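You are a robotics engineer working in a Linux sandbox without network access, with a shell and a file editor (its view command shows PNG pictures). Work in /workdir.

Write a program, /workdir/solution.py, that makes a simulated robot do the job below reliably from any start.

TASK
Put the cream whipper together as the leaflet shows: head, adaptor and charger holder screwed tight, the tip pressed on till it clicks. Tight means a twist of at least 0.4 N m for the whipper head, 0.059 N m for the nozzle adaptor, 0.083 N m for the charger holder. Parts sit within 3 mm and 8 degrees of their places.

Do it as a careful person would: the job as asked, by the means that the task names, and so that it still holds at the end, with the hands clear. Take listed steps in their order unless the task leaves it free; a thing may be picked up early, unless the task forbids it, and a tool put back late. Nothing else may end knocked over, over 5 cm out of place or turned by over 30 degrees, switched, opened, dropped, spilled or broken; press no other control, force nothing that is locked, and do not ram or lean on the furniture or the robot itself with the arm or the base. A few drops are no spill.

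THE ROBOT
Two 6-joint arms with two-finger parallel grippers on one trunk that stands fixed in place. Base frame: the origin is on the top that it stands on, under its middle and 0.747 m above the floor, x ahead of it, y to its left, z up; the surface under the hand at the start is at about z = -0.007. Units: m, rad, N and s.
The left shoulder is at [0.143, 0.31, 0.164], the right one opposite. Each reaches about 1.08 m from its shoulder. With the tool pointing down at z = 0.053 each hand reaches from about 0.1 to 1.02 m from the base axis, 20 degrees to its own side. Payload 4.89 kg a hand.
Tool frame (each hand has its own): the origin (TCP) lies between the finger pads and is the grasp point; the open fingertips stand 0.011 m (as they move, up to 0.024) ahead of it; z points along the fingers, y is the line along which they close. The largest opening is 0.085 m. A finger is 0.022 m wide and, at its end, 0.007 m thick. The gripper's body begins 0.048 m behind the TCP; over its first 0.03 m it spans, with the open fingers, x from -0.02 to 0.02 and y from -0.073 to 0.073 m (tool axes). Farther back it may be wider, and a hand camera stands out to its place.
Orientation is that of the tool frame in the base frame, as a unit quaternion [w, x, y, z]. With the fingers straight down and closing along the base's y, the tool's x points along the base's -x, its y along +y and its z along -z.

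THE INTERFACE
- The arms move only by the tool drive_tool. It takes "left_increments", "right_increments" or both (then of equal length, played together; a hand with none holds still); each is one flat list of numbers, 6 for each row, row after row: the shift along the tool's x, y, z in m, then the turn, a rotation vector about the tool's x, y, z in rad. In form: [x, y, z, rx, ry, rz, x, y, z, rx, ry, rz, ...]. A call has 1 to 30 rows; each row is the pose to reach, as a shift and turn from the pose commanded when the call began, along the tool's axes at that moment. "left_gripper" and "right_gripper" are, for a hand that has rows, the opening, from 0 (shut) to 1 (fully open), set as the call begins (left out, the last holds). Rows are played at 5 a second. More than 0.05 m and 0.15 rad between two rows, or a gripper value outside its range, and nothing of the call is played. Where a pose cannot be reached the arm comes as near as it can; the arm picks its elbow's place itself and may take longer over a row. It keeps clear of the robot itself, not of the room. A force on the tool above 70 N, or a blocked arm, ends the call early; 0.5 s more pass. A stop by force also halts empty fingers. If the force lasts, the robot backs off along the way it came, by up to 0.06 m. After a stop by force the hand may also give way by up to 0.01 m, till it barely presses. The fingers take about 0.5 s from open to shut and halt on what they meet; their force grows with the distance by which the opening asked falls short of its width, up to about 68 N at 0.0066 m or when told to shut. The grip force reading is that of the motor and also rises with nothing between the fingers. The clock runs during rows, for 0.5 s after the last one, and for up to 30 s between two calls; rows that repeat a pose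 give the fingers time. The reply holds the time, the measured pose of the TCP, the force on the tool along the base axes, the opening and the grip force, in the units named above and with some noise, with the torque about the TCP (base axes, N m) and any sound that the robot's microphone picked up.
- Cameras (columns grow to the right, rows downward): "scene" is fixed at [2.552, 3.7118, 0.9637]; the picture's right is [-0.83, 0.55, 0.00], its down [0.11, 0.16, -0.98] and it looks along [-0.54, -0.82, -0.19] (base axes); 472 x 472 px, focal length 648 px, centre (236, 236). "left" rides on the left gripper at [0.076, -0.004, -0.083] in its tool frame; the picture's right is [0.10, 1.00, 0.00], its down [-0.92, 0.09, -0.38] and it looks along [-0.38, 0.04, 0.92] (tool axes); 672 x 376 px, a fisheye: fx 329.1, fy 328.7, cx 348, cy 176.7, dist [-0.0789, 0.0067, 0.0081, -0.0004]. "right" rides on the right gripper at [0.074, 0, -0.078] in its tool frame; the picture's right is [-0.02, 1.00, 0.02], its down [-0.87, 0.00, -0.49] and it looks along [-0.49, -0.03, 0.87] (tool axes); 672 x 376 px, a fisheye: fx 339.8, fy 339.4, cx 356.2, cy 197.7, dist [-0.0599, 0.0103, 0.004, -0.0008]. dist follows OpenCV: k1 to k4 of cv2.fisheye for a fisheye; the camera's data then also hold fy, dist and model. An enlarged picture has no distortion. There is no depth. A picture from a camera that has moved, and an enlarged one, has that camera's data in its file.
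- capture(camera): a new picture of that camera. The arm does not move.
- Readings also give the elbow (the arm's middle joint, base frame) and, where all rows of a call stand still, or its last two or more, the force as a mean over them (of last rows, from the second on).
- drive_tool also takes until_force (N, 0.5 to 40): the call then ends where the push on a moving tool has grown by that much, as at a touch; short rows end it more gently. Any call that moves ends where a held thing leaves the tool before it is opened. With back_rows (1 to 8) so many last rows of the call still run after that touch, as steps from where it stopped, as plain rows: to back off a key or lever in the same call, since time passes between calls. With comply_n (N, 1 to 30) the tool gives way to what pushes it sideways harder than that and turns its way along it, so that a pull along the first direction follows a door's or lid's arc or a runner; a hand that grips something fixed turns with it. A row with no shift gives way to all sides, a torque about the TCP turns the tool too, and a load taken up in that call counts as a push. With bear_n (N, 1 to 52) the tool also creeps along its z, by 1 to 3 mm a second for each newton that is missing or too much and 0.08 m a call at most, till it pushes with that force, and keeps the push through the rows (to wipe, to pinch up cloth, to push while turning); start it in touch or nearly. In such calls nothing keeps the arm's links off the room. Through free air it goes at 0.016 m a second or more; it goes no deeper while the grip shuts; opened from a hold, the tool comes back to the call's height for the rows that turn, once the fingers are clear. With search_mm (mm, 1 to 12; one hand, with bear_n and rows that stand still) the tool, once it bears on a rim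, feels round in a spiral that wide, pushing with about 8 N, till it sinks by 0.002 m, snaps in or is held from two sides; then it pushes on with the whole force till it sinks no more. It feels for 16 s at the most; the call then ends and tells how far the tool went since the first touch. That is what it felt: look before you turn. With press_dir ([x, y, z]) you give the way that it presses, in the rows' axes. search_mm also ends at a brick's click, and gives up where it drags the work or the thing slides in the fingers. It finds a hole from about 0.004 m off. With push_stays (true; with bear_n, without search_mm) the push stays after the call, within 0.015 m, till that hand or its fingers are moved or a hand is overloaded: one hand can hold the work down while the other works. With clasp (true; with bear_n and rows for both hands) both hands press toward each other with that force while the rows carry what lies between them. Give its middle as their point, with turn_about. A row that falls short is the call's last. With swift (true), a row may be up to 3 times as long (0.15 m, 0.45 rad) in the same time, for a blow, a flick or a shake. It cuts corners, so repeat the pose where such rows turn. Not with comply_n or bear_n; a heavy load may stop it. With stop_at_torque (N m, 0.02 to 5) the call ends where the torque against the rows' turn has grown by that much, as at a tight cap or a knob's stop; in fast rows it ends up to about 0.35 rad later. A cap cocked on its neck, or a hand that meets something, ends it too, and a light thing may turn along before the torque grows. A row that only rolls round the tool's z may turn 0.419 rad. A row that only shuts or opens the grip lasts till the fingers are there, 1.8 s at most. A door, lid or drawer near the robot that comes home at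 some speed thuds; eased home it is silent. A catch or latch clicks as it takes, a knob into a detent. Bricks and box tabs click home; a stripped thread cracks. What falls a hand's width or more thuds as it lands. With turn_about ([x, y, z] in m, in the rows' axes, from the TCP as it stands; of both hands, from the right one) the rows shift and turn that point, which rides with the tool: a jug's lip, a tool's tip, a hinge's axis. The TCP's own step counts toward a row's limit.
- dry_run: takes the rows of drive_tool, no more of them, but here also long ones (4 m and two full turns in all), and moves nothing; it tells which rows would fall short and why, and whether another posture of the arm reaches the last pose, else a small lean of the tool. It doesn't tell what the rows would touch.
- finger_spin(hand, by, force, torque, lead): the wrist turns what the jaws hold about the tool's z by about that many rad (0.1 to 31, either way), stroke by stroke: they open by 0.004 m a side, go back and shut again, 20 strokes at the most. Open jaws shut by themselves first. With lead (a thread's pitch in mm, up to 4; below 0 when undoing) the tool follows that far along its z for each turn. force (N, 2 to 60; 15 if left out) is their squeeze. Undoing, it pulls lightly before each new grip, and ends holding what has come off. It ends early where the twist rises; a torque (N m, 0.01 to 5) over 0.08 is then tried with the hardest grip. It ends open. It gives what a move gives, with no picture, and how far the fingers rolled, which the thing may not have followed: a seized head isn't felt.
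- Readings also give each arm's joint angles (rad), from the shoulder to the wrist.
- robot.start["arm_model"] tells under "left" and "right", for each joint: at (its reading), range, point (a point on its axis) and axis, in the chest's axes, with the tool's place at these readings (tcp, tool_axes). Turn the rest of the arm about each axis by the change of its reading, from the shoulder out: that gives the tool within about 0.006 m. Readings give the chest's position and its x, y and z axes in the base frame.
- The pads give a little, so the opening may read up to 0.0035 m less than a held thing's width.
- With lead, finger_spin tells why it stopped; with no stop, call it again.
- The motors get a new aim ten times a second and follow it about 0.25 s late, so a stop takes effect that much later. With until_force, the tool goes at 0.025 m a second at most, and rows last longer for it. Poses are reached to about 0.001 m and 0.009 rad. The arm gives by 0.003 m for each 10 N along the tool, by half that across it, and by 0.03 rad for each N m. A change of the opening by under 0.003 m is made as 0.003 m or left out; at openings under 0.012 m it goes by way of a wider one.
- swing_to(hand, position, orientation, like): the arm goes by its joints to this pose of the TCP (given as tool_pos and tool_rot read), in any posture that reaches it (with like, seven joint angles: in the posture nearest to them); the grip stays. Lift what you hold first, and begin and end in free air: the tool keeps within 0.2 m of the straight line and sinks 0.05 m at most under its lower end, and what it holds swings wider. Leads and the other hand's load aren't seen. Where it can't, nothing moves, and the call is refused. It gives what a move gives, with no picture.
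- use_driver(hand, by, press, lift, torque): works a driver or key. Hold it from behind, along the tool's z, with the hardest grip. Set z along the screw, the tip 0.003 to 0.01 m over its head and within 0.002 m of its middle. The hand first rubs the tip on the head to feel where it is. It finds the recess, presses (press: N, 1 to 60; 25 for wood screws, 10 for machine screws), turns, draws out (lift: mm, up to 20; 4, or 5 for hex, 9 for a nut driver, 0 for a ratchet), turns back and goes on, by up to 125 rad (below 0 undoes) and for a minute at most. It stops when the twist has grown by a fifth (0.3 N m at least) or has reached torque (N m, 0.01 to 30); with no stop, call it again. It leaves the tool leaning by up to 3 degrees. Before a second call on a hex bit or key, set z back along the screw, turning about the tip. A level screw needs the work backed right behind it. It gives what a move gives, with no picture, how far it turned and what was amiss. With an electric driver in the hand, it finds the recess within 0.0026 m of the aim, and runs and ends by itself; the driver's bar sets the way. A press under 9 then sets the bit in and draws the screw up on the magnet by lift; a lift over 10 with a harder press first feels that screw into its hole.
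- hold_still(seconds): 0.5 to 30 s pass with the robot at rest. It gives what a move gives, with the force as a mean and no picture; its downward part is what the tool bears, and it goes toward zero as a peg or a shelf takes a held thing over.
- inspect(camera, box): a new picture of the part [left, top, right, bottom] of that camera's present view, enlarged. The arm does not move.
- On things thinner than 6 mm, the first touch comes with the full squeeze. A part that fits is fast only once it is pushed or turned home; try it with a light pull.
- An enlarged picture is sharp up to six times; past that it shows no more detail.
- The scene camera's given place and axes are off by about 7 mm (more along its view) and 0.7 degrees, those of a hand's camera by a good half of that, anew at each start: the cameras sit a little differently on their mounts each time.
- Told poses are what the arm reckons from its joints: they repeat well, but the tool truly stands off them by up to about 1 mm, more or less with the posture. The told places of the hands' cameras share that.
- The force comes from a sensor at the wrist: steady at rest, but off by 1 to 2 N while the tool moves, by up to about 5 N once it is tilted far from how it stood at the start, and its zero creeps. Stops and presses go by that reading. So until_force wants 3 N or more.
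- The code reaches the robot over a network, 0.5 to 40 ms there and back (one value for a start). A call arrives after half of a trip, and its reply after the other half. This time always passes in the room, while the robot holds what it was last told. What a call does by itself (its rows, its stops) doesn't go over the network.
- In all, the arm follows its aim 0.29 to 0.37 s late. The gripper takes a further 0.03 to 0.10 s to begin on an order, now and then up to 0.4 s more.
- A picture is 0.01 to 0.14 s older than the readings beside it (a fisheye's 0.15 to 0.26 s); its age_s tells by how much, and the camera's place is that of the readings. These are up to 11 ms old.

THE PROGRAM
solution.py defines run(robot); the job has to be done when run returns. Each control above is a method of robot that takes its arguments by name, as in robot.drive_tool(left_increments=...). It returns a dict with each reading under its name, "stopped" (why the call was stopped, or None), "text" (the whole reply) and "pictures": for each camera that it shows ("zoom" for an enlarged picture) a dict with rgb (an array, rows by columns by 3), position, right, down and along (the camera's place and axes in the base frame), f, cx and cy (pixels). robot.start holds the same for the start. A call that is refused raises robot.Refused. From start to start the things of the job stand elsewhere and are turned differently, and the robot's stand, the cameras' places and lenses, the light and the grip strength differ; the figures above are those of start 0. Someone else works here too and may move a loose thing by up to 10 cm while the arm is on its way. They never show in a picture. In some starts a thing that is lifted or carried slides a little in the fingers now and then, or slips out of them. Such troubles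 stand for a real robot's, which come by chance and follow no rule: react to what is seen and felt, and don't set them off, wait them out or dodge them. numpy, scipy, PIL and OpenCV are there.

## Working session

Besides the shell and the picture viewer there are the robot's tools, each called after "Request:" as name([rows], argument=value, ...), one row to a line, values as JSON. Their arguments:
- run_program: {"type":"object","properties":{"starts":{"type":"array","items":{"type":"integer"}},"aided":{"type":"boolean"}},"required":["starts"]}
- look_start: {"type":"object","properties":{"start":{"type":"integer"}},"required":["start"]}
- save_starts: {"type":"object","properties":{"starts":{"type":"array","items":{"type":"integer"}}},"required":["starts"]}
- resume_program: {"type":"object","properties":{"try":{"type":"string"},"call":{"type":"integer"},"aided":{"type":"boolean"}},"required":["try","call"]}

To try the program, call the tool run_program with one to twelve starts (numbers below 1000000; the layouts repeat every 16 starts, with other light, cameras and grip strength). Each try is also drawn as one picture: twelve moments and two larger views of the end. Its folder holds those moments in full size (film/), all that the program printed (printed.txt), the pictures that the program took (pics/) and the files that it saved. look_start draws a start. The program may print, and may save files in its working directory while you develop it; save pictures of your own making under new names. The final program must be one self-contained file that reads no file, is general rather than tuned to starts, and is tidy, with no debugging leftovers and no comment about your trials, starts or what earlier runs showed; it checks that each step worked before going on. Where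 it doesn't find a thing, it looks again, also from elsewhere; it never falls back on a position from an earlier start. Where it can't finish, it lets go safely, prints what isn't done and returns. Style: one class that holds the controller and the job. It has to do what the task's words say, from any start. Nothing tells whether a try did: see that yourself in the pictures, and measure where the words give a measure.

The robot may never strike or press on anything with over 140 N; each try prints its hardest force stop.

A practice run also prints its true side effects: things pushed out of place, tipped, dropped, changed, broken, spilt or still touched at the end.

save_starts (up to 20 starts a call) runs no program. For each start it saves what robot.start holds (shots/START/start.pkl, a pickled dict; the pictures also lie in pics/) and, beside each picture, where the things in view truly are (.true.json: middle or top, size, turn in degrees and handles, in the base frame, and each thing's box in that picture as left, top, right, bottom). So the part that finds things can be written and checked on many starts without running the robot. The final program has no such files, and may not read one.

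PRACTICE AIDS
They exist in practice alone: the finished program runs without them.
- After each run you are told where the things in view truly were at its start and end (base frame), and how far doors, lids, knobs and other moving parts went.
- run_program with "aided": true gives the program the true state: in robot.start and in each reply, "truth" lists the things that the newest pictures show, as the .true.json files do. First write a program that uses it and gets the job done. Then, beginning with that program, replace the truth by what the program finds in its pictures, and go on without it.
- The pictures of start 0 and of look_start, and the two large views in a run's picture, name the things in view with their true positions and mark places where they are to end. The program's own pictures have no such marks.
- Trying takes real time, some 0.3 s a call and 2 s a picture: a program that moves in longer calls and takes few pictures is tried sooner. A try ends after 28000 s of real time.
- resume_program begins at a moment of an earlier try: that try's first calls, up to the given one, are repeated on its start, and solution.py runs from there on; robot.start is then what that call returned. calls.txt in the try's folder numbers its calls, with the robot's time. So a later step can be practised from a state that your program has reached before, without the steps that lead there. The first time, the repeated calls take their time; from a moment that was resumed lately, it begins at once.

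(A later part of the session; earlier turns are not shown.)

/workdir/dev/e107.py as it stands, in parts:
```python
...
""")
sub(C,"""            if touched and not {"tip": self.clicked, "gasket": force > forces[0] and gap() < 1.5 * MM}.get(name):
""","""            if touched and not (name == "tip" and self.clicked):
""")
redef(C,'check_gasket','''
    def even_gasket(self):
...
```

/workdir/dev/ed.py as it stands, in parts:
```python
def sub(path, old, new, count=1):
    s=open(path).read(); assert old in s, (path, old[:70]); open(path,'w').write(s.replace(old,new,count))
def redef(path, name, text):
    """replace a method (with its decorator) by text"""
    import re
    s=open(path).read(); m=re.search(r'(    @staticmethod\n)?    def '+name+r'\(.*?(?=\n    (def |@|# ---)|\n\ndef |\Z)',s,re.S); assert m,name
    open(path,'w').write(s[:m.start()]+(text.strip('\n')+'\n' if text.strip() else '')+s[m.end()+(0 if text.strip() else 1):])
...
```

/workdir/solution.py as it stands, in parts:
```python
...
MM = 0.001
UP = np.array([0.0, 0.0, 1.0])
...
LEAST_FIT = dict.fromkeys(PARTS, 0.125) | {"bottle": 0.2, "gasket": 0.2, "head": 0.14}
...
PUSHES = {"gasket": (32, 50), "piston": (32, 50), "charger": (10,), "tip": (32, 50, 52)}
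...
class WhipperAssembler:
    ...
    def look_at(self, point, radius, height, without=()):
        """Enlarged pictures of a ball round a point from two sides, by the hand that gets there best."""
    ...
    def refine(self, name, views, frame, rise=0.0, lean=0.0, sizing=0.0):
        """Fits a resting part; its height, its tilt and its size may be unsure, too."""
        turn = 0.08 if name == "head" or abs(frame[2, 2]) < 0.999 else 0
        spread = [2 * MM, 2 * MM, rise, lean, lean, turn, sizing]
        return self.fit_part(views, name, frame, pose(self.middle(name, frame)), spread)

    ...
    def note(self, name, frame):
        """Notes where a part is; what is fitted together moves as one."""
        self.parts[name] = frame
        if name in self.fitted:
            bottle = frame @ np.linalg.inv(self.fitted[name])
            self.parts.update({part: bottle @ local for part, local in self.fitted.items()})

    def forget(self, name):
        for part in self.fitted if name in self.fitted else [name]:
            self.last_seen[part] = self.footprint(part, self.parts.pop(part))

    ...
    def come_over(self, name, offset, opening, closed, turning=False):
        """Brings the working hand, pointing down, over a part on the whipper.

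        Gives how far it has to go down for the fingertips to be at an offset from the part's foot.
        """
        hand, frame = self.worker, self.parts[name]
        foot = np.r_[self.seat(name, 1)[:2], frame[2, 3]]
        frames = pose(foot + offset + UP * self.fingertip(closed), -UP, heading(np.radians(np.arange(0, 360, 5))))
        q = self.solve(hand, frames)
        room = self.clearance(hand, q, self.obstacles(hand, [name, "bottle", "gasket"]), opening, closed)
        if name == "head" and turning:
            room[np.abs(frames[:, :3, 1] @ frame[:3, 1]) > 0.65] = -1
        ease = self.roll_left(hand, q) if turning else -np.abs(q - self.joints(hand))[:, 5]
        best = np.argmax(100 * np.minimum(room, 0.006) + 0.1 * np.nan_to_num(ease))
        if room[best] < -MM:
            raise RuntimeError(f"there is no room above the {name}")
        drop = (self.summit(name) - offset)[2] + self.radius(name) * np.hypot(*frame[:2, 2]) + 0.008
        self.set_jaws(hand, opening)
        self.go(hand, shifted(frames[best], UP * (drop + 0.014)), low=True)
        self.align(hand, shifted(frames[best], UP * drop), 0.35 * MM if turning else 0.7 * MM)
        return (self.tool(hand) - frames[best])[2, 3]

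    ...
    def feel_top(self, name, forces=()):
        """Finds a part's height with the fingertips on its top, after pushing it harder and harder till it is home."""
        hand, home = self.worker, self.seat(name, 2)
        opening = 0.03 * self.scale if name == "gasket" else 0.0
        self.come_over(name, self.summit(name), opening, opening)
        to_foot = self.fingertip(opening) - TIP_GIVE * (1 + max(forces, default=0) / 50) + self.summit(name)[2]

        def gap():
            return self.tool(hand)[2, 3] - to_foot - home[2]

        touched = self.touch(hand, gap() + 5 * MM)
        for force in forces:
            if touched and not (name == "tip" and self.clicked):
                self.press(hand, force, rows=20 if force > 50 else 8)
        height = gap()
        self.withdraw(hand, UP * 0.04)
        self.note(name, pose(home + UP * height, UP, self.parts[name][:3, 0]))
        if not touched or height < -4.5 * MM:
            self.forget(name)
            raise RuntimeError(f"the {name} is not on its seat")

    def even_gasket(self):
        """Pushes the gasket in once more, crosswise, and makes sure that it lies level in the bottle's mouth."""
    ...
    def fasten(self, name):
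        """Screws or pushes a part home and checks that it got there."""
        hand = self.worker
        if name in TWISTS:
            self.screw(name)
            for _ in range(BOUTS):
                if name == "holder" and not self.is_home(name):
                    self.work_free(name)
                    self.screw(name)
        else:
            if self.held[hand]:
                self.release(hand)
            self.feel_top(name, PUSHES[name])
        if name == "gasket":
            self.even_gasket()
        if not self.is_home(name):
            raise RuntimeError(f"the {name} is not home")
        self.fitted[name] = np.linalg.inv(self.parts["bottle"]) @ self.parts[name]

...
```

```bash
cd /workdir; cat src/00_head.py; cat src/50_job.py; sed -n 85,115p dev/full.py; cat dev/ed.py
```

```text
"""Puts a cream whipper together with two arms: one steadies the bottle, the other fits the parts."""
import contextlib
import functools
import itertools
from types import SimpleNamespace

import cv2
import numpy as np
from scipy import ndimage
from scipy.sparse.csgraph import dijkstra
from scipy.spatial.distance import cdist
from scipy.spatial.transform import Rotation

MM = 0.001
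UP = np.array([0.0, 0.0, 1.0])
HANDS = ("left", "right")
OTHER = {"left": "right", "right": "left"}

# The right arm; the left one is its mirror image.
MIRROR = {"left": np.array([1.0, -1.0, 1.0]), "right": np.ones(3)}
SHOULDER = np.array([0.06, -0.42, 0.164])
UPPER_ARM, FOREARM, WRIST_SIDE, WRIST_LINK, HAND_LENGTH = 0.425, 0.392, 0.134, 0.1, 0.2423
THICKEST = 0.062
LOWEST_WRIST = 0.105
JOINT_LOW = np.array([-1.6, -1.5, 0.25, -1.05, 0.3, -2.98])
JOINT_HIGH = np.array([2.3, 1.85, 2.78, 4.65, 2.84, 2.98])
JOINT_WEIGHT = np.array([1, 1, 1, 0.5, 0.5, 0.3])
DRAWN_UP = (-0.2, 0.95, 0.75, np.pi / 2)
OPEN = 0.085
JAW_PLAY = 0.012
TIP_GIVE = 0.7 * MM
STAND_OFF = 0.055
RIM_HEIGHT = 0.1
HOLD_HEIGHT, HOLD_SHORT = 0.072, 0.012
MIDDLE = np.array([0.35, 0.0, 0.0])
LOOKOUT = np.array([0.24, -0.15, 0.38])
SPACING = 0.035
PICTURE = np.array([672, 376])
STROKES, BOUTS = 45, 3

# How often a step is tried, and after how many seconds it is not begun again.
ATTEMPTS, PATIENCE = 16, 1500

# The cells of the maps that are made of the table.
CELL = 0.004
MAP = np.dstack(np.meshgrid(np.arange(-0.5, 0.9, CELL), np.arange(-0.84, 0.84, CELL), [0.0], indexing="ij"))

# Half sections of the round things, upright as they go on the whipper: (radius, height) in mm.
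# All sizes share one scale, which is measured.
PROFILES = {
    "bottle": [(0, 0), (28.5, 0), (28.5, 95), (27.6, 101), (22, 107.5), (22, 122), (19.2, 122), (19.2, 20), (0, 20)],
    "gasket": [(14.03, 0), (17.6, 0), (18.3, 6.5), (22, 6.5), (22, 9.4), (14.03, 9.4)],
    "head": [(23, 0), (27.1, 0), (27.1, 23.5), (24.9, 26.5), (0, 26.5), (0, 18), (23, 18)],
    "piston": [(0, 0), (2.9, 0), (3.65, 0.9), (3.65, 10), (5.72, 10), (5.72, 20.7), (4.9, 21.7), (1.85, 21.7),
               (1.85, 19), (0, 19)],
    "adaptor": [(6.9, 0), (8.7, 0), (9.5, 0.9), (9.5, 28.1), (8.7, 29), (4.05, 29), (4.05, 37.2), (3.3, 38), (2, 38),
                (2, 26), (6.9, 26)],
    "charger": [(0, 0), (3.3, 0), (3.95, 0.7), (3.95, 11.3), (6.7, 15), (8.45, 20), (8.45, 51.5), (7.3, 56.2),
                (4, 59.9), (0, 61)],
    "holder": [(9.8, 0), (12.3, 0), (12.3, 28.5), (12, 30), (12, 64), (11.1, 68.7), (10.65, 69.3), (6.8, 72), (0, 72),
               (0, 66), (9.6, 62)],
    "tip": [(5.2, 0), (7.55, 0), (7.55, 13.3), (6.8, 17), (8, 24.7), (7.65, 31), (5.2, 39.6), (3.6, 39.6), (4.2, 1.2)],
    "valve port": [(0, 26), (6.2, 26), (6.2, 37), (5.67, 39.65), (4.8, 39.65), (4.1, 38), (4.1, 28), (0, 28)],
    "gas port": [(0, 26), (9, 26), (9, 35), (8.3, 37.8), (5.9, 37.8), (4.4, 35.8), (4.4, 27), (0, 27)],
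    "lever": [(0, 0), (3.8, 0), (3.8, 15.5), (0, 15.5)],
}
PARTS = ("bottle", "gasket", "head", "piston", "adaptor", "charger", "holder", "tip")
PORTS = {"valve port": -16.05, "gas port": 15.05}
LEVER = np.array([(0, 13, 28.5), (0, 28, 29.5), (0, 40.5, 21), (0, 47.3, 5.3)])

# How parts can come to rest: where the vertical then lies in a part's frame, as tilt and bearing in degrees.
RESTS = dict.fromkeys(PARTS, [(0, 0), (180, 0), (90, 0)]) | {
    "bottle": [(0, 0), (90, 0)],
    "gasket": [(0, 0), (180, 0), (90, 0), (22, 0), (158, 0)],
    "head": [(0, 0), (180, 0), (164, 270), (159, 90), (146, 90), (132, 226), (132, 314), (113, 216), (113, 324),
             *((90, bearing) for bearing in range(-30, 211, 30))],
}

# How much of a part's outline must be found for it to count as seen, and by what factor for that to be sure.
LEAST_FIT = dict.fromkeys(PARTS, 0.125) | {"bottle": 0.2, "gasket": 0.2, "head": 0.14}
SURE = 1.7

# Heights on a part in mm: the lowest that the fingertips may come, and the band that the pads can hold.
GRIPS = {"bottle": (77, 70, 96), "gasket": (4.3, 3, 9.4), "head": (6, 0, 23.5), "piston": (13, 10, 20.7),
         "adaptor": (13, 1, 28), "charger": (34, 20, 51.5), "holder": (44, 30, 64), "tip": (17, 20, 33)}

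# What a part goes on, and in mm from that: its axis' offset, and the heights of its foot where it
# can first touch, where it rests by itself, and where it is home.
SEATS = {"gasket": ("bottle", 0, 122, 120, 115.5), "head": ("bottle", 0, 125, 119, 110.4),
         "piston": ("head", -16.05, 39.7, 29.6, 29.6), "adaptor": ("head", -16.05, 51.3, 32.5, 26),
         "charger": ("head", 15.05, 37.8, 25.6, 25.6), "holder": ("head", 15.05, 86.6, 34, 26.2),
         "tip": ("head", -16.05, 64, 60, 55)}

# Of the parts that are screwed on, the thread's pitch in mm and the twist in N m that counts as tight.
PITCHES = {"head": 2.45, "adaptor": 2.0, "holder": 2.0}
TWISTS = {"head": 0.4, "adaptor": 0.059, "holder": 0.083}

# The forces in N with which the other parts are pushed home, one after the other.
PUSHES = {"gasket": (32, 50), "piston": (32, 50), "charger": (10,), "tip": (32, 50, 52)}

# How far from upright, in degrees, a part may be put down on the table, the best first.
TILTS = dict.fromkeys(PARTS, (0, 90)) | {"gasket": (0, 30, 60, 75, 85), "head": (0, 20, 40, 55, 164)}


def unit(v):
    return np.asarray(v, float) / np.linalg.norm(v, axis=-1, keepdims=True)


def heading(angle):
    return np.stack([np.cos(angle), np.sin(angle), np.zeros_like(angle, dtype=float)], -1)


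def pose(position, z=UP, x=(1.0, 0.0, 0.0)):
    """Frames at a position with the given z axis and an x axis as near to x as can be."""
    position, z, x = np.broadcast_arrays(np.asarray(position, float), unit(z), np.asarray(x, float))
    y = unit(np.cross(z, x))
    frames = np.zeros(z.shape[:-1] + (4, 4))
    frames[..., :3, :] = np.stack([np.cross(y, z), y, z, position], -1)
    frames[..., 3, 3] = 1
    return frames


def motion(shift=(0, 0, 0), turn=(0, 0, 0)):
    frame = np.eye(4)
    frame[:3, :3] = Rotation.from_rotvec(turn).as_matrix()
    frame[:3, 3] = shift
    return frame


def step_between(a, b):
    """The shift and turn that lead from frame a to frame b, along the axes of a."""
    change = np.linalg.inv(a) @ b
    return np.concatenate([change[..., :3, 3], Rotation.from_matrix(change[..., :3, :3]).as_rotvec()], -1)


def shifted(frame, shift):
    frame = frame.copy()
    frame[..., :3, 3] += shift
    return frame


def placed(frame, points):
    return np.asarray(points, float) @ frame[:3, :3].T + frame[:3, 3]


def seen_from(frame, points):
    return (np.asarray(points, float) - frame[:3, 3]) @ frame[:3, :3]


def grid(*axes):
    return np.stack(np.meshgrid(*axes, indexing="ij"), -1).reshape(-1, len(axes)).astype(float)


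def plan_distance(points, a, b):
    """Seen from above, how far points are from each of the lines from a to b."""
    offsets, spans = (points - a[:, None])[..., :2], (b - a)[:, None, :2]
    part = np.clip(np.sum(offsets * spans, 2) / (np.sum(spans * spans, 2) + 1e-12), 0, 1)
    return np.linalg.norm(offsets - part[..., None] * spans, axis=2)


def from_shoulder(hand, points):
    """Seen from above, how far points are from an arm's shoulder."""
    return np.linalg.norm((points - SHOULDER * MIRROR[hand])[..., :2], axis=-1)


def beads(a, b, radius):
    """Balls (x, y, z, radius) that fill a rod from a to b."""
    count = int(np.linalg.norm(np.subtract(b, a)) / radius * 1.5) + 2
    return np.column_stack([np.linspace(a, b, count), np.full(count, radius)])



    # ------------------------------------------------------------------ the job

    def calibrate(self, hand):
        """Learns how a camera sits on its hand and how it shows the table; gives its views all round."""
        self.set_jaws(hand, OPEN)
        pads = [self.zoom(hand, placed(self.tool(hand), (0, y, -0.005)), 0.028) for y in (-0.046, 0.046)]
        self.mount[hand] = self.fit_mount(pads)
        views = self.look_round(hand, LOOKOUT * MIRROR[hand])
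        tones = []
        for view in views:
            pixels = self.project(view, grid(np.arange(0.1, 0.4, 0.01), np.arange(-0.3, 0.3, 0.01), [self.table]))
            tones.append(self.sample(view.tone, pixels)[self.sample(view.clear.astype(np.float32), pixels, 0) > 0.9])
        self.table_tone[hand, True] = np.median(np.vstack(tones), 0)
        for view in views:
            self.balance(view)
        below = np.r_[self.tool(hand)[:2, 3], self.table]
        patch = below + grid(*[np.linspace(-0.05, 0.05, 20)] * 2, [0])
        pair = self.zoom(hand, below, 0.1), views[-1]
        close, wide = (self.sample(view.tone, self.project(view, patch)) for view in pair)
        self.table_tone[hand, False] = np.median(close - wide, 0)
        return views

    def feel_table(self, views):
        """Finds the table's height with the fingertips, at a bare spot."""
        spots, room = self.free_spots(self.surroundings())
        room = np.minimum(room, self.on_map(ndimage.distance_transform_edt(self.bare_map(views) > 0.5) * CELL, spots))
        spots = spots[np.argsort(0.1 * np.linalg.norm(spots - (0.35, 0, 0), axis=1) - np.minimum(room, 0.06))[:20]]
        for spot, hand in itertools.product(spots, HANDS):
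            q = self.solve(hand, pose(spot + UP * 0.045, -UP, heading(np.arange(12) * np.pi / 6)))
            free = self.clearance(hand, q, np.vstack([self.surroundings(), self.standing_by(OTHER[hand])]), 0.0) > 0.02
            if free.any():
                self.park(OTHER[hand])
                self.set_jaws(hand, 0)
                self.go(hand, min(q[free], key=lambda posture: np.abs(posture - self.joints(hand)).max()))
                touched = self.touch(hand, 0.04)
                height = self.tool(hand)[2, 3] - self.fingertip(0.0) + TIP_GIVE
                self.withdraw(hand, UP * 0.05)
                if touched:
                    self.table = height
                    return
        raise RuntimeError("the table was not felt")

    def survey(self):
        """Finds the room's fixed things and all the parts."""
        for hand in HANDS:
            self.unfold(hand)
            self.withdraw(hand, UP * max(LOOKOUT[2] - 0.01 - self.tool(hand)[2, 3], 0))
        for hand in sorted(HANDS, key=lambda hand: -self.tool(hand)[1, 3] * MIRROR[hand][1]):
            self.go(hand, pose(LOOKOUT * MIRROR[hand], -UP, (-1, 0, 0)))
        self.table_tone = {}
        views = [view for hand in HANDS for view in self.calibrate(hand)]
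        self.find_table(views)
        self.find_wall(views, self.find_leaflet(views))
        self.rule_out(views, self.leaflet)
        self.parts = {}
        tall = self.sightings("bottle", views)[:2]
        self.clutter = np.vstack([self.part_balls("bottle", pose(point)) for point in tall])
        self.feel_table(views)
        for name in ("gasket", "piston", "adaptor", "charger", "bottle", "holder", "tip", "head"):
            if name == "bottle":
                self.clutter = self.clutter[:0]
            if self.find(name, self.sightings(name, views)) or self.search(name):
                self.rule_out(views, self.part_balls(name, self.parts[name]))
            elif name in ("gasket", "bottle"):
                raise RuntimeError(f"the {name} is nowhere to be seen")
        self.find_clutter(views)

    def bring(self, name):
        """Takes a part to its seat, by way of another place or attitude if it can't be taken as it lies."""
        for _ in range(4):
            pick = self.choose_pick(self.worker, name, self.helping_arm())
            if pick is not None:
                self.steady()
                self.measure(self.top_part())
                self.take(self.worker, name, pick)
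                return self.set_on(name)
            self.relocate(name)
        raise RuntimeError(f"no grip takes the {name} to its seat")

    def add(self, name):
        self.clicked = False
        self.arrange()
        self.locate(name)
        if not self.on_seat(name):
            self.bring(name)
        elif not self.steadied():
            self.steady()
            self.measure(self.top_part())
        self.fasten(name)
        print(f"The {name} {'has clicked' if self.clicked else 'is'} home.")

    def lift_clear(self, hand):
        """Raises a hand that is close to something."""
        for _ in range(2):
            room = self.clearance(hand, self.joints(hand), self.surroundings(), load=self.load(hand))[0]
            if room < 0.02 and self.tool(hand)[2, 3] < 0.35:
                self.withdraw(hand, UP * 0.05)

    def recover(self):
        """After a mishap, lifts the working hands clear and puts down what is still carried."""
        self.rest()
        for hand, grip in self.held.items():
            if hand == self.helper and self.steadied():
                continue
            if grip and self.lost(hand):
                self.held[hand] = None
                self.note(grip.name, self.tool(hand) @ grip.frame)
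                self.forget(grip.name)
            elif grip and not grip.carried:
                self.release(hand)
            self.lift_clear(hand)
            if self.held[hand]:
                self.put_aside(hand)

    def start_afresh(self, name):
        """After repeated setbacks, doubts where a part was seen and thinks again about how to hold the bottle."""
        self.let_go()
        self.locate("bottle")
        if name in self.parts and not self.on_seat(name):
            self.forget(name)
            del self.last_seen[name]
        self.locate(name)
        self.choose_site()

    def persist(self, step, *arguments):
        """Tries a step until it has worked, each time a little differently; tells whether it did."""
        begun = self.reading["time_s"]
        for attempt in range(ATTEMPTS):
            if self.reading["time_s"] > begun + PATIENCE:
                break
            self.variety = min(0.06 * attempt, 0.5)
            try:
                if attempt:
                    self.recover()
                if attempt % 4 == 3 and arguments:
                    self.start_afresh(*arguments)
                step(*arguments)
                return True
            except Exception as error:
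                self.report(error)
        return False

    @staticmethod
    def report(error):
        print(f"Setback: {error}")

    def clear_away(self):
        self.recover()
        self.let_go()
        for hand in HANDS:
            self.park(hand)

    def give_up(self):
        """Sets down whatever is still held, straight under where it is, and takes the hands off it."""
        for hand, grip in self.held.items():
            if grip:
                if grip.carried:
                    self.touch(hand, self.lowest_point(grip.name, self.tool(hand) @ grip.frame) - self.table, 0.025)
                self.set_jaws(hand, grip.span + JAW_PLAY)
                self.held[hand] = None
                self.withdraw(hand, -self.tool(hand)[:3, 2] * STAND_OFF)

    def assemble(self):
        if self.persist(self.survey):
            all(self.persist(self.add, name) for name in PARTS[1:])
        if not self.persist(self.clear_away):
            self.give_up()
        missing = [name for name in PARTS if name not in self.fitted]
        print(f"Not done: {', '.join(missing)} not fitted." if missing else "The whipper is put together.")


def run(robot):
    WhipperAssembler(robot).assemble()
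    tw = []
    def tighten(s, n):
        s.tw = []; r = super().tighten(n); s.log('TWIST', n, '%.2f' % r, s.tw); return r
    def work_free(s, n):
        s.tw = []; log = s.log; s.log = lambda *a: None
        try: super().work_free(n)
        finally: s.log = log; s.log('WORKED', len(s.tw), 'grip', s.reading[s.helper + '_finger_force'], s.tw[:14], s.tw[-14:])
    def fasten(s, n):
        try: super().fasten(n)
        finally:
            if 'truth' in s.robot.start and 'bottle' in s.parts: s.tag = n; s.zoom(s.helper, s.parts['bottle'][:3, 3] + UP * .165 * s.scale, .06)
            if n in s.parts: s.log('HOME', n, mm(s.parts[n][2, 3] - s.seat(n, 2)[2]), s.off(n))
    def persist(s, step, *a):
        r = super().persist(step, *a); s.log('=====', step.__name__, *a, r, 'sim %.0fs real %.0fs' % (s.reading['time_s'], time.time() - s.t0))
        pickle.dump(s.state(), open(f'state{s.calls}.pkl', 'wb')); return r
def run(robot):
    try: Dev(robot).assemble()
    except SystemExit: pass
def _cg(s):
    s.tag = 'check'; R = s.refine; got = []
    s.refine = lambda *a: got.append(R(*a)) or got[-1]
    try: WhipperAssembler.even_gasket(s)
    finally: del s.refine; s.log('RING', [(round(float(g.quality), 2), round(float(np.degrees(np.hypot(*g.frame[:2, 2]))), 1)) for g in got])
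Dev.even_gasket = _cg
def sub(path, old, new, count=1):
    s=open(path).read(); assert old in s, (path, old[:70]); open(path,'w').write(s.replace(old,new,count))
def redef(path, name, text):
    """replace a method (with its decorator) by text"""
    import re
    s=open(path).read(); m=re.search(r'(    @staticmethod\n)?    def '+name+r'\(.*?(?=\n    (def |@|# ---)|\n\ndef |\Z)',s,re.S); assert m,name
    open(path,'w').write(s[:m.start()]+(text.strip('\n')+'\n' if text.strip() else '')+s[m.end()+(0 if text.strip() else 1):])
H,R,V,F,A,C,J=('/workdir/src/'+n+'.py' for n in ('00_head','10_robot','20_vision','30_find','40_handle','45_act','50_job'))
```

```bash
cd /workdir; grep -n "def press" -A28 src/10_robot.py; grep -n "def touch" -A22 src/10_robot.py; grep -n "def call" -A32 src/10_robot.py; grep -n "def note" -A22 src/*.py
```

```text
94:    def press(self, hand, force, rows=8, **options):
95-        """Bears straight down."""
96-        way = (-UP @ self.tool(hand)[:3, :3]).tolist()
97-        return self.drive(hand, np.zeros((rows, 6)), bear_n=force, press_dir=way, **options)
98-
99-    def align(self, hand, goal, tolerance=0.35 * MM):
100-        """Moves along a straight line and takes out what the arm leaves over sideways."""
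101-        if self.slide(hand, goal)["stopped"] or np.linalg.norm((goal - self.tool(hand))[:3, 3]) > 3 * MM:
102-            raise RuntimeError(f"the {hand} hand did not get there")
103-        for _ in range(6):
104-            tool = self.tool(hand)
105-            miss = (goal - tool)[:3, 3] * [1, 1, 0]
106-            if np.linalg.norm(miss) < tolerance:
107-                break
108-            self.drive(hand, [np.r_[0.7 * miss @ tool[:3, :3], 0, 0, 0]] * 2)
109-            tolerance += 0.04 * MM
110-
111-    def turn(self, hand, centre, angle, sink=0.0, **options):
112-        """Turns the tool clockwise about the vertical through a point."""
113-        tool = self.tool(hand)
114-        down, count = -UP @ tool[:3, :3], int(np.ceil(abs(angle) / 0.1))
115-        rows = np.outer(np.arange(1, count + 1) / count, np.r_[down * sink, down * angle])
116-        return self.drive(hand, rows, turn_about=seen_from(tool, centre).tolist(), **options)
117-
118-    def roll(self, hand, angle, opening=None):
119-        """Turns the wrist clockwise."""
120-        count = int(np.ceil(abs(angle) / 0.4))
121-        return self.drive(hand, np.outer(np.arange(1, count + 1) / count, (0, 0, 0, 0, 0, angle)), opening)
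122-
90:    def touch(self, hand, distance, speed=0.012):
91-        """Lowers the tool until it meets something; tells whether it did."""
92-        return bool(self.lower(hand, distance, speed, until_force=4)["stopped"])
93-
94-    def press(self, hand, force, rows=8, **options):
95-        """Bears straight down."""
96-        way = (-UP @ self.tool(hand)[:3, :3]).tolist()
97-        return self.drive(hand, np.zeros((rows, 6)), bear_n=force, press_dir=way, **options)
98-
99-    def align(self, hand, goal, tolerance=0.35 * MM):
100-        """Moves along a straight line and takes out what the arm leaves over sideways."""
101-        if self.slide(hand, goal)["stopped"] or np.linalg.norm((goal - self.tool(hand))[:3, 3]) > 3 * MM:
102-            raise RuntimeError(f"the {hand} hand did not get there")
103-        for _ in range(6):
104-            tool = self.tool(hand)
105-            miss = (goal - tool)[:3, 3] * [1, 1, 0]
106-            if np.linalg.norm(miss) < tolerance:
107-                break
108-            self.drive(hand, [np.r_[0.7 * miss @ tool[:3, :3], 0, 0, 0]] * 2)
109-            tolerance += 0.04 * MM
110-
111-    def turn(self, hand, centre, angle, sink=0.0, **options):
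112-        """Turns the tool clockwise about the vertical through a point."""
34:    def call(self, control, **arguments):
35-        reply = getattr(self.robot, control)(**arguments)
36-        self.reading.update(reply)
37-        self.clicked |= "snap" in reply["text"] or "click" in reply["text"]
38-        return reply
39-
40-    def tool(self, hand):
41-        turn = Rotation.from_quat(np.roll(self.reading[hand + "_tool_rot"], -1))
42-        return motion(self.reading[hand + "_tool_pos"], turn.as_rotvec())
43-
44-    def joints(self, hand):
45-        return np.delete(self.reading[hand + "_joint angles"], 2)
46-
47-    def width(self, hand):
48-        return self.reading[hand + "_grip_width"]
49-
50-    def twist(self, hand):
51-        return self.reading[hand + "_ft_torque"][2]
52-
53-    def free_hands(self):
54-        return [hand for hand in HANDS if not self.held[hand]]
55-
56-    @staticmethod
57-    def roll_left(hand, q):
58-        """How far a wrist can still turn clockwise."""
59-        return JOINT_HIGH[5] - q[..., 5] * MIRROR[hand][1]
60-
61-    def drive(self, hand, rows, opening=None, **options):
62-        options[hand + "_increments"] = np.round(rows, 6).ravel().tolist()
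63-        if opening is not None:
64-            options[hand + "_gripper"] = float(np.clip(opening / OPEN, 0, 1))
65-        return self.call("drive_tool", **options)
66-
src/30_find.py:308:    def note(self, name, frame):
src/30_find.py-309-        """Notes where a part is; what is fitted together moves as one."""
src/30_find.py-310-        self.parts[name] = frame
src/30_find.py-311-        if name in self.fitted:
src/30_find.py-312-            bottle = frame @ np.linalg.inv(self.fitted[name])
src/30_find.py-313-            self.parts.update({part: bottle @ local for part, local in self.fitted.items()})
src/30_find.py-314-
src/30_find.py-315-    def forget(self, name):
src/30_find.py-316-        for part in self.fitted if name in self.fitted else [name]:
src/30_find.py-317-            self.last_seen[part] = self.footprint(part, self.parts.pop(part))
src/30_find.py-318-
src/30_find.py-319-    def zoom_on(self, hand, name, frame):
src/30_find.py-320-        self.rest()
src/30_find.py-321-        return self.zoom(hand, self.middle(name, frame), max(0.6 * self.length(name), 1.5 * self.radius(name)) + 0.008)
src/30_find.py-322-
src/30_find.py-323-    def sight(self, hand, name):
src/30_find.py-324-        """Measures a part afresh from where the hand is, and makes sure that it has stayed in place."""
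src/30_find.py-325-        before, from_side = self.parts[name], self.tool(hand)[2, 2] > -0.2
src/30_find.py-326-        fit = self.refine(name, [self.zoom_on(hand, name, before)], before, 2 * MM * from_side)
src/30_find.py-327-        fit.frame[2, 3] = before[2, 3]
src/30_find.py-328-        moved = np.linalg.norm(self.middle(name, fit.frame) - self.middle(name, before))
src/30_find.py-329-        if fit.quality < LEAST_FIT[name] * (1.35 - self.variety) or moved > (5 + 10 * self.variety) * MM:
src/30_find.py-330-            self.forget(name)
```

```bash
cd /workdir; grep -n "def on_seat" -A14 src/*.py; cd dev; cat > e112.py <<'EOF'
exec(open('/workdir/dev/ed.py').read())
sub(C, '''            if touched and not (name == "tip" and self.clicked):
''', '''            if touched and not {"tip": self.clicked, "gasket": force > forces[0] and gap() < 1.5 * MM}.get(name):
''')
redef(C, 'even_gasket', '''
    def check_gasket(self):
        """Makes sure that the gasket lies level in the bottle's mouth."""
        frame = self.parts["gasket"]
        views = self.look_at(frame[:3, 3] + UP * 0.016, 0.048, 0.055, ["bottle", "gasket"])
        fit = self.refine("gasket", views, self.refine("gasket", views, frame, MM, 0.05).frame, MM, 0.05)
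        if fit.quality < 1.2 * LEAST_FIT["gasket"]:
            self.forget("gasket")
            raise RuntimeError("the gasket is not on its seat")
        if np.hypot(*fit.frame[:2, 2]) > COCKED + 0.1 * self.variety:
            self.note("gasket", fit.frame)
            raise RuntimeError("the gasket is cocked")
''')
sub(C, '''        best = np.argmax(100 * np.minimum(room, 0.006) + 0.1 * np.nan_to_num(ease))
''', '''        if name == "gasket":
            ease += 200 * np.abs(frames[:, :3, 1] @ frame[:3, 2])
        best = np.argmax(100 * np.minimum(room, 0.006) + 0.1 * np.nan_to_num(ease))
''')
sub(C, '''        """Brings the working hand, pointing down, over a part on the whipper.
''', '''        """Brings the working hand, pointing down, over a part on the whipper; a finger over a gasket's high side.
''')
sub(C, '''            self.feel_top(name, PUSHES[name])
        if name == "gasket":
            self.even_gasket()
''', '''            cocked = name == "gasket" and np.hypot(*self.parts[name][:2, 2]) > COCKED
            self.feel_top(name, PUSHES[name][int(cocked):])
        if name == "gasket":
            self.check_gasket()
''')
sub(H, '''STAND_OFF = 0.055
''', '''COCKED = 0.04
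STAND_OFF = 0.055
''')
sub('/workdir/dev/full.py', 'even_gasket', 'check_gasket', 5)
EOF
python e112.py; cd ..; cat src/[0-5]*.py > solution.py; python -m py_compile solution.py; awk 'length>120' solution.py; diff /tmp/final_109.py solution.py; ls -d /workdir/*/ | tail -20
```

```text
src/40_handle.py:106:    def on_seat(self, name):
src/40_handle.py-107-        frame = self.parts[name]
src/40_handle.py-108-        miss = frame[:3, 3] - self.seat(name, 1)
src/40_handle.py-109-        upright, aside, above = (0.87, 6, 11) if name == "gasket" else (0.985, 3, 8)
src/40_handle.py-110-        return frame[2, 2] > upright and np.hypot(*miss[:2]) < aside * MM and -15 * MM < miss[2] < above * MM
src/40_handle.py-111-
src/40_handle.py-112-    def choose_place(self, hand, name, grip, q, other_arm, least_room):
src/40_handle.py-113-        """The best frame in which a hand, coming from q, holds a part on its seat: (score, frame)."""
src/40_handle.py-114-        balls = np.vstack([self.surroundings([name]), other_arm])
src/40_handle.py-115-        at_seat = np.vstack([self.surroundings([name, "bottle", "gasket"]), other_arm])
src/40_handle.py-116-        places = pose(self.seat(name, 1), UP, heading(np.radians(np.arange(0, 360, 10)))) @ np.linalg.inv(grip)
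src/40_handle.py-117-        lowest = shifted(places, UP * 4 * MM * (name == "piston"))
src/40_handle.py-118-        lift, width = self.seat(name, 0) - self.seat(name, 1) + UP * 0.02, 2 * self.radius(name)
src/40_handle.py-119-        room = np.minimum(self.room(hand, lowest, at_seat, width + JAW_PLAY, width),
src/40_handle.py-120-                          self.room(hand, shifted(places, lift), balls, width + JAW_PLAY))
31a32
> COCKED = 0.04
1847c1848
<         """Brings the working hand, pointing down, over a part on the whipper.
---
>         """Brings the working hand, pointing down, over a part on the whipper; a finger over a gasket's high side.
1858a1860,1861
>         if name == "gasket":
>             ease += 200 * np.abs(frames[:, :3, 1] @ frame[:3, 2])
1953c1956
<             if touched and not (name == "tip" and self.clicked):
---
>             if touched and not {"tip": self.clicked, "gasket": force > forces[0] and gap() < 1.5 * MM}.get(name):
1962,1966c1965,1966
<     def even_gasket(self):
<         """Pushes the gasket in once more, crosswise, and makes sure that it lies level in the bottle's mouth."""
<         hand = self.worker
<         self.roll(hand, np.copysign(np.pi / 2, self.roll_left(hand, self.joints(hand)) - JOINT_HIGH[5]))
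<         self.feel_top("gasket", PUSHES["gasket"])
---
>     def check_gasket(self):
>         """Makes sure that the gasket lies level in the bottle's mouth."""
1973c1973,1974
<         if np.hypot(*fit.frame[:2, 2]) > 0.04 + 0.1 * self.variety:
---
>         if np.hypot(*fit.frame[:2, 2]) > COCKED + 0.1 * self.variety:
>             self.note("gasket", fit.frame)
2004c2005,2006
<             self.feel_top(name, PUSHES[name])
---
>             cocked = name == "gasket" and np.hypot(*self.parts[name][:2, 2]) > COCKED
>             self.feel_top(name, PUSHES[name][int(cocked):])
2006c2008
<             self.even_gasket()
---
>             self.check_gasket()
/workdir/__pycache__/
/workdir/dbg/
/workdir/dev/
/workdir/pics/
/workdir/runs/
/workdir/shots/
/workdir/src/
/workdir/start0/
```

```bash
cd /workdir; cp solution.py /tmp/final_112.py; rm -rf /tmp/src_112; cp -r src /tmp/src_112
```

```text
(no output)
```

Request:
run_program(starts=[257,258,259,260,261,262,263,264,265,266])

```text
start 257: the program ran to its end; ended at 1331 s after 663 calls; force stops 0; side effects: none; picture: runs/112_start257/film.png
truly, at the start (base frame, m): whipper bottle middle [0.195, 0.161, 0.063], turned 116.0 degrees; head gasket middle [0.233, 0.067, 0.002], turned -128.0 degrees; valve piston middle [0.311, 0.137, 0.009], turned -35.0 degrees; gas charger middle [0.202, 0.001, 0.03], turned 1.0 degrees; whipper head middle [0.356, 0.236, 0.019], turned 43.0 degrees; nozzle adaptor middle [0.471, 0.062, 0.008], turned 171.0 degrees; charger holder middle [0.459, 0.143, 0.011], turned -126.0 degrees; piping tip middle [0.246, -0.069, 0.006], turned 174.0 degrees; leaflet middle [0.646, 0.035, 0.126], turned -94.0 degrees; grey drying board middle [0.357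, -0.152, 0.005], turned -72.0 degrees
truly, at the end (base frame, m): whipper bottle middle [0.38, 0.002, 0.063], turned 74.0 degrees; head gasket middle [0.38, 0.001, 0.127], turned -106.0 degrees; valve piston middle [0.393, 0.013, 0.158], turned -110.0 degrees; gas charger middle [0.369, -0.01, 0.176], turned 75.0 degrees; whipper head middle [0.389, -0.007, 0.137], turned -136.0 degrees; nozzle adaptor middle [0.393, 0.014, 0.164], turned -179.0 degrees; charger holder middle [0.369, -0.01, 0.182], turned -112.0 degrees; piping tip middle [0.393, 0.014, 0.196], turned 61.0 degrees
Setback: the bottle has left the fingers
The gasket is home.
The head takes a twist of 0.96 N m.
The head is home.
Setback: the piston has left the fingers
The piston is home.
The adaptor takes a twist of 0.39 N m.
The adaptor is home.
Setback: the charger has left the fingers
The charger is home.
The holder takes a twist of 0.21 N m.
The holder takes a twist of 0.37 N m.
The holder is home.
The tip has clicked home.
The whipper is put together.

start 258: the program ran to its end; ended at 1900 s after 1119 calls; force stops 1, the hardest at 70 N; side effects: none; picture: runs/112_start258/film.png
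truly, at the start (base frame, m): whipper bottle middle [0.174, -0.05, 0.055], turned 169.0 degrees; head gasket middle [0.218, 0.086, -0.001], turned 171.0 degrees; valve piston middle [0.472, 0.073, 0.005], turned -18.0 degrees; gas charger middle [0.291, 0.095, 0.024], turned -32.0 degrees; whipper head middle [0.392, 0.113, 0.014], turned -67.0 degrees; nozzle adaptor middle [0.106, 0.025, 0.003], turned -166.0 degrees; charger holder middle [0.251, 0.317, 0.006], turned 2.0 degrees; piping tip middle [0.243, -0.054, 0.002], turned 50.0 degrees; leaflet middle [0.616, 0.045, 0.135], turned -85.0 degrees; grey drying board middle [0.341, -0.067, 0.001], turned -56.0 degrees
truly, at the end (base frame, m): whipper bottle middle [0.378, -0.211, 0.055], turned 135.0 degrees; gas charger middle [0.365, -0.204, 0.161], turned -31.0 degrees; whipper head middle [0.373, -0.221, 0.124], turned 154.0 degrees; nozzle adaptor middle [0.393, -0.218, 0.149], turned -41.0 degrees; charger holder middle [0.365, -0.204, 0.166], turned -149.0 degrees; piping tip middle [0.393, -0.218, 0.179], turned 8.0 degrees
The gasket is home.
The head takes a twist of 0.67 N m.
The head is home.
The piston is home.
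Setback: the adaptor has left the fingers
The adaptor takes a twist of 0.18 N m.
The adaptor is home.
The charger is home.
The holder takes a twist of 0.22 N m.
The holder takes a twist of 0.26 N m.
The holder takes a twist of 0.24 N m.
The holder takes a twist of 0.24 N m.
Setback: the holder is not home
The holder takes a twist of 0.20 N m.
The holder takes a twist of 0.30 N m.
The holder is home.
The tip has clicked home.
The whipper is put together.

start 259: the program ran to its end; ended at 1391 s after 746 calls; force stops 1, the hardest at 70 N; side effects: none; picture: runs/112_start259/film.png
truly, at the start (base frame, m): whipper bottle middle [0.232, -0.325, 0.061], turned -85.0 degrees; head gasket middle [0.225, 0.058, 0.004], turned 64.0 degrees; valve piston middle [0.59, -0.388, 0.01], turned 132.0 degrees; gas charger middle [0.372, -0.143, 0.03], turned -156.0 degrees; whipper head middle [0.141, -0.187, 0.019], turned -71.0 degrees; nozzle adaptor middle [0.327, -0.203, 0.009], turned -111.0 degrees; charger holder middle [0.236, -0.103, 0.012], turned -125.0 degrees; piping tip middle [0.315, -0.3, 0.007], turned -33.0 degrees; grey drying board middle [0.492, -0.38, 0.027], turned -53.0 degrees; leaflet middle [0.584, -0.06, 0.136], turned -51.0 degrees
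truly, at the end (base frame, m): whipper bottle middle [0.3, 0.138, 0.061], turned -1.0 degrees; head gasket middle [0.3, 0.138, 0.12], turned 104.0 degrees; valve piston middle [0.292, 0.152, 0.15], turned -179.0 degrees; gas charger middle [0.308, 0.125, 0.167], turned -63.0 degrees; whipper head middle [0.31, 0.144, 0.13], turned -61.0 degrees; nozzle adaptor middle [0.292, 0.152, 0.155], turned 130.0 degrees; charger holder middle [0.307, 0.125, 0.172], turned 88.0 degrees; piping tip middle [0.293, 0.152, 0.185], turned 68.0 degrees
The gasket is home.
The head takes a twist of 0.95 N m.
The head is home.
The piston is home.
Setback: the adaptor is no longer where it was
The adaptor takes a twist of 0.26 N m.
The adaptor is home.
The charger is home.
The holder takes a twist of 0.20 N m.
The holder takes a twist of 0.32 N m.
The holder is home.
The tip has clicked home.
The whipper is put together.

start 260: the program ran to its end; ended at 1473 s after 743 calls; force stops 1, the hardest at 234 N; side effects: none; picture: runs/112_start260/film.png
truly, at the start (base frame, m): whipper bottle middle [0.486, 0.048, 0.059], turned -116.0 degrees; head gasket middle [0.139, -0.089, 0.003], turned 52.0 degrees; valve piston middle [0.223, -0.036, 0.009], turned -76.0 degrees; gas charger middle [0.336, 0.076, 0.029], turned 50.0 degrees; whipper head middle [0.286, 0.154, 0.018], turned -163.0 degrees; nozzle adaptor middle [0.14, -0.265, 0.008], turned -116.0 degrees; charger holder middle [0.429, 0.273, 0.01], turned 47.0 degrees; piping tip middle [0.364, 0.136, 0.006], turned 10.0 degrees; leaflet middle [0.668, 0.091, 0.128], turned -86.0 degrees; grey drying board middle [0.286, -0.143, 0.006], turned -37.0 degrees
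truly, at the end (base frame, m): whipper bottle middle [0.206, 0.036, 0.059], turned -147.0 degrees; head gasket middle [0.206, 0.037, 0.119], turned 89.0 degrees; valve piston middle [0.191, 0.03, 0.148], turned -88.0 degrees; gas charger middle [0.22, 0.042, 0.165], turned 23.0 degrees; whipper head middle [0.201, 0.047, 0.128], turned 24.0 degrees; nozzle adaptor middle [0.191, 0.03, 0.154], turned 29.0 degrees; charger holder middle [0.22, 0.042, 0.171], turned 10.0 degrees; piping tip middle [0.191, 0.03, 0.183], turned -163.0 degrees
Setback: the gasket has left the fingers
The gasket is home.
The head takes a twist of 1.00 N m.
The head is home.
The piston is home.
The adaptor takes a twist of 0.26 N m.
The adaptor is home.
The charger is home.
The holder takes a twist of 0.22 N m.
The holder takes a twist of 0.33 N m.
The holder is home.
The tip has clicked home.
The whipper is put together.

start 261: the program ran to its end; ended at 1169 s after 600 calls; force stops 0; side effects: none; picture: runs/112_start261/film.png
truly, at the start (base frame, m): whipper bottle middle [0.548, -0.268, 0.059], turned -92.0 degrees; head gasket middle [0.231, -0.352, 0.0], turned 62.0 degrees; valve piston middle [0.274, -0.379, 0.007], turned 133.0 degrees; gas charger middle [0.414, -0.123, 0.027], turned -141.0 degrees; whipper head middle [0.231, -0.148, 0.016], turned 24.0 degrees; nozzle adaptor middle [0.133, -0.033, 0.006], turned 37.0 degrees; charger holder middle [0.335, -0.193, 0.008], turned -178.0 degrees; piping tip middle [0.17, -0.252, 0.004], turned 17.0 degrees; leaflet middle [0.527, 0.043, 0.132], turned -32.0 degrees; grey drying board middle [0.451, -0.396, 0.003], turned -17.0 degrees
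truly, at the end (base frame, m): whipper bottle middle [0.275, -0.033, 0.059], turned -34.0 degrees; head gasket middle [0.275, -0.033, 0.121], turned 117.0 degrees; valve piston middle [0.263, -0.045, 0.152], turned 160.0 degrees; gas charger middle [0.286, -0.021, 0.169], turned -123.0 degrees; whipper head middle [0.266, -0.025, 0.131], turned 48.0 degrees; nozzle adaptor middle [0.264, -0.045, 0.157], turned 21.0 degrees; charger holder middle [0.286, -0.021, 0.175], turned 38.0 degrees; piping tip middle [0.264, -0.045, 0.188], turned -127.0 degrees
The gasket is home.
The head takes a twist of 0.91 N m.
The head is home.
The piston is home.
The adaptor takes a twist of 0.20 N m.
The adaptor is home.
The charger is home.
The holder takes a twist of 0.24 N m.
The holder takes a twist of 0.30 N m.
The holder is home.
The tip has clicked home.
The whipper is put together.

start 262: the program ran to its end; ended at 1789 s after 1002 calls; force stops 0; side effects: none; picture: runs/112_start262/film.png
truly, at the start (base frame, m): whipper bottle middle [0.199, -0.382, 0.06], turned 19.0 degrees; head gasket middle [0.369, -0.323, 0.0], turned 32.0 degrees; valve piston middle [0.216, -0.235, 0.007], turned -161.0 degrees; gas charger middle [0.309, -0.434, 0.028], turned 39.0 degrees; whipper head middle [0.267, -0.066, 0.016], turned -20.0 degrees; nozzle adaptor middle [0.342, -0.248, 0.006], turned -34.0 degrees; charger holder middle [0.404, -0.231, 0.009], turned 143.0 degrees; piping tip middle [0.239, -0.322, 0.004], turned 95.0 degrees; leaflet middle [0.637, -0.155, 0.119], turned -65.0 degrees; grey drying board middle [0.521, -0.436, 0.003], turned -88.0 degrees
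truly, at the end (base frame, m): whipper bottle middle [0.207, 0.035, 0.06], turned 59.0 degrees; head gasket middle [0.276, -0.032, 0.017], turned 6.0 degrees; valve piston middle [0.216, -0.235, 0.007], turned -161.0 degrees; gas charger middle [0.309, -0.434, 0.028], turned 39.0 degrees; whipper head middle [0.269, -0.068, 0.016], turned -20.0 degrees; nozzle adaptor middle [0.342, -0.248, 0.006], turned -34.0 degrees; charger holder middle [0.404, -0.231, 0.009], turned 143.0 degrees; piping tip middle [0.239, -0.322, 0.004], turned 95.0 degrees
Setback: the gasket is not on its seat
Setback: the gasket is nowhere to be seen
Setback: the gasket is nowhere to be seen
Setback: the gasket is nowhere to be seen
Setback: the gasket is nowhere to be seen
Setback: the gasket is nowhere to be seen
Setback: the gasket is nowhere to be seen
Not done: gasket, head, piston, adaptor, charger, holder, tip not fitted.

start 263: the program ran to its end; ended at 1143 s after 586 calls; force stops 0; side effects: none; picture: runs/112_start263/film.png
truly, at the start (base frame, m): whipper bottle middle [0.231, -0.257, 0.063], turned -58.0 degrees; head gasket middle [0.349, -0.381, 0.004], turned -174.0 degrees; valve piston middle [0.402, -0.291, 0.01], turned -25.0 degrees; gas charger middle [0.325, -0.2, 0.031], turned 157.0 degrees; whipper head middle [0.235, -0.118, 0.019], turned -47.0 degrees; nozzle adaptor middle [0.417, -0.489, 0.009], turned -105.0 degrees; charger holder middle [0.106, -0.14, 0.012], turned 107.0 degrees; piping tip middle [0.374, -0.262, 0.007], turned -119.0 degrees; leaflet middle [0.537, 0.004, 0.132], turned -46.0 degrees; grey drying board middle [0.535, -0.372, 0.007], turned 12.0 degrees
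truly, at the end (base frame, m): whipper bottle middle [0.201, 0.037, 0.063], turned -83.0 degrees; head gasket middle [0.201, 0.037, 0.126], turned -43.0 degrees; valve piston middle [0.194, 0.022, 0.157], turned -102.0 degrees; gas charger middle [0.207, 0.051, 0.175], turned -159.0 degrees; whipper head middle [0.19, 0.042, 0.136], turned 67.0 degrees; nozzle adaptor middle [0.194, 0.021, 0.163], turned 36.0 degrees; charger holder middle [0.207, 0.051, 0.181], turned 27.0 degrees; piping tip middle [0.194, 0.021, 0.193], turned -141.0 degrees
The gasket is home.
The head takes a twist of 0.83 N m.
The head is home.
Setback: the piston is no longer where it was
The piston is home.
The adaptor takes a twist of 0.28 N m.
The adaptor is home.
The charger is home.
The holder takes a twist of 0.26 N m.
The holder takes a twist of 0.46 N m.
The holder is home.
The tip has clicked home.
The whipper is put together.

start 264: the program ran to its end; ended at 1362 s after 769 calls; force stops 0; side effects: none; picture: runs/112_start264/film.png
truly, at the start (base frame, m): whipper bottle middle [0.396, 0.245, 0.061], turned 3.0 degrees; head gasket middle [0.269, 0.161, 0.001], turned 62.0 degrees; valve piston middle [0.428, 0.169, 0.008], turned 143.0 degrees; gas charger middle [0.316, 0.138, 0.028], turned 84.0 degrees; whipper head middle [0.153, 0.007, 0.017], turned -73.0 degrees; nozzle adaptor middle [0.352, 0.158, 0.006], turned 72.0 degrees; charger holder middle [0.065, 0.104, 0.009], turned 92.0 degrees; piping tip middle [0.181, 0.204, 0.004], turned -178.0 degrees; grey drying board middle [0.34, -0.039, 0.004], turned -133.0 degrees; leaflet middle [0.607, 0.249, 0.122], turned -84.0 degrees
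truly, at the end (base frame, m): whipper bottle middle [0.344, -0.174, 0.061], turned -81.0 degrees; head gasket middle [0.344, -0.174, 0.124], turned -12.0 degrees; valve piston middle [0.331, -0.164, 0.156], turned 80.0 degrees; gas charger middle [0.357, -0.183, 0.174], turned 63.0 degrees; whipper head middle [0.351, -0.164, 0.134], turned -35.0 degrees; nozzle adaptor middle [0.33, -0.164, 0.162], turned 97.0 degrees; charger holder middle [0.357, -0.183, 0.18], turned 128.0 degrees; piping tip middle [0.33, -0.164, 0.193], turned 130.0 degrees
The gasket is home.
The head takes a twist of 1.09 N m.
The head is home.
The piston is home.
The adaptor takes a twist of 0.30 N m.
The adaptor is home.
The charger is home.
The holder takes a twist of 0.22 N m.
The holder takes a twist of 0.21 N m.
The holder takes a twist of 0.35 N m.
The holder is home.
The tip has clicked home.
The whipper is put together.

start 265: the program ran to its end; ended at 1252 s after 596 calls; force stops 0; side effects: none; picture: runs/112_start265/film.png
truly, at the start (base frame, m): whipper bottle middle [0.316, -0.28, 0.059], turned -36.0 degrees; head gasket middle [0.128, -0.074, 0.002], turned -95.0 degrees; valve piston middle [0.283, -0.209, 0.008], turned 10.0 degrees; gas charger middle [0.573, -0.316, 0.028], turned 153.0 degrees; whipper head middle [0.228, -0.192, 0.017], turned -52.0 degrees; nozzle adaptor middle [0.337, -0.514, 0.007], turned -84.0 degrees; charger holder middle [0.364, -0.104, 0.01], turned 106.0 degrees; piping tip middle [0.269, -0.133, 0.005], turned 95.0 degrees; leaflet middle [0.499, -0.03, 0.131], turned -46.0 degrees; grey drying board middle [0.412, -0.471, 0.005], turned -45.0 degrees
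truly, at the end (base frame, m): whipper bottle middle [0.205, 0.034, 0.059], turned -21.0 degrees; head gasket middle [0.205, 0.035, 0.118], turned -132.0 degrees; valve piston middle [0.219, 0.043, 0.147], turned 42.0 degrees; gas charger middle [0.193, 0.026, 0.164], turned -165.0 degrees; whipper head middle [0.212, 0.024, 0.127], turned -147.0 degrees; nozzle adaptor middle [0.219, 0.043, 0.153], turned -124.0 degrees; charger holder middle [0.193, 0.026, 0.17], turned -1.0 degrees; piping tip middle [0.219, 0.044, 0.183], turned -19.0 degrees
The gasket is home.
The head takes a twist of 0.83 N m.
The head is home.
The piston is home.
The adaptor takes a twist of 0.26 N m.
The adaptor is home.
The charger is home.
The holder takes a twist of 0.19 N m.
The holder takes a twist of 0.53 N m.
The holder is home.
Setback: the tip is not home
Setback: the tip is not home
Setback: the tip is not home
The tip has clicked home.
The whipper is put together.

start 266: the program ran to its end; ended at 1197 s after 616 calls; force stops 0; side effects: none; picture: runs/112_start266/film.png
truly, at the start (base frame, m): whipper bottle middle [0.318, -0.26, 0.059], turned -171.0 degrees; head gasket middle [0.12, -0.099, 0.001], turned -61.0 degrees; valve piston middle [0.31, -0.411, 0.007], turned 106.0 degrees; gas charger middle [0.405, -0.499, 0.027], turned -178.0 degrees; whipper head middle [0.161, -0.247, 0.016], turned 75.0 degrees; nozzle adaptor middle [0.045, -0.147, 0.006], turned 97.0 degrees; charger holder middle [0.312, -0.11, 0.009], turned -76.0 degrees; piping tip middle [0.354, -0.495, 0.004], turned 161.0 degrees; leaflet middle [0.55, -0.105, 0.124], turned -62.0 degrees
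truly, at the end (base frame, m): whipper bottle middle [0.24, 0.035, 0.059], turned -112.0 degrees; head gasket middle [0.24, 0.035, 0.12], turned -96.0 degrees; gas charger middle [0.254, 0.042, 0.168], turned -105.0 degrees; whipper head middle [0.234, 0.046, 0.13], turned 26.0 degrees; nozzle adaptor middle [0.225, 0.028, 0.157], turned -49.0 degrees; charger holder middle [0.254, 0.042, 0.174], turned -42.0 degrees; piping tip middle [0.225, 0.028, 0.187], turned -140.0 degrees
The gasket is home.
The head takes a twist of 0.88 N m.
The head is home.
The piston is home.
The adaptor takes a twist of 0.22 N m.
The adaptor is home.
The charger is home.
The holder takes a twist of 0.23 N m.
The holder takes a twist of 0.21 N m.
The holder is home.
The tip has clicked home.
The whipper is put together.
```

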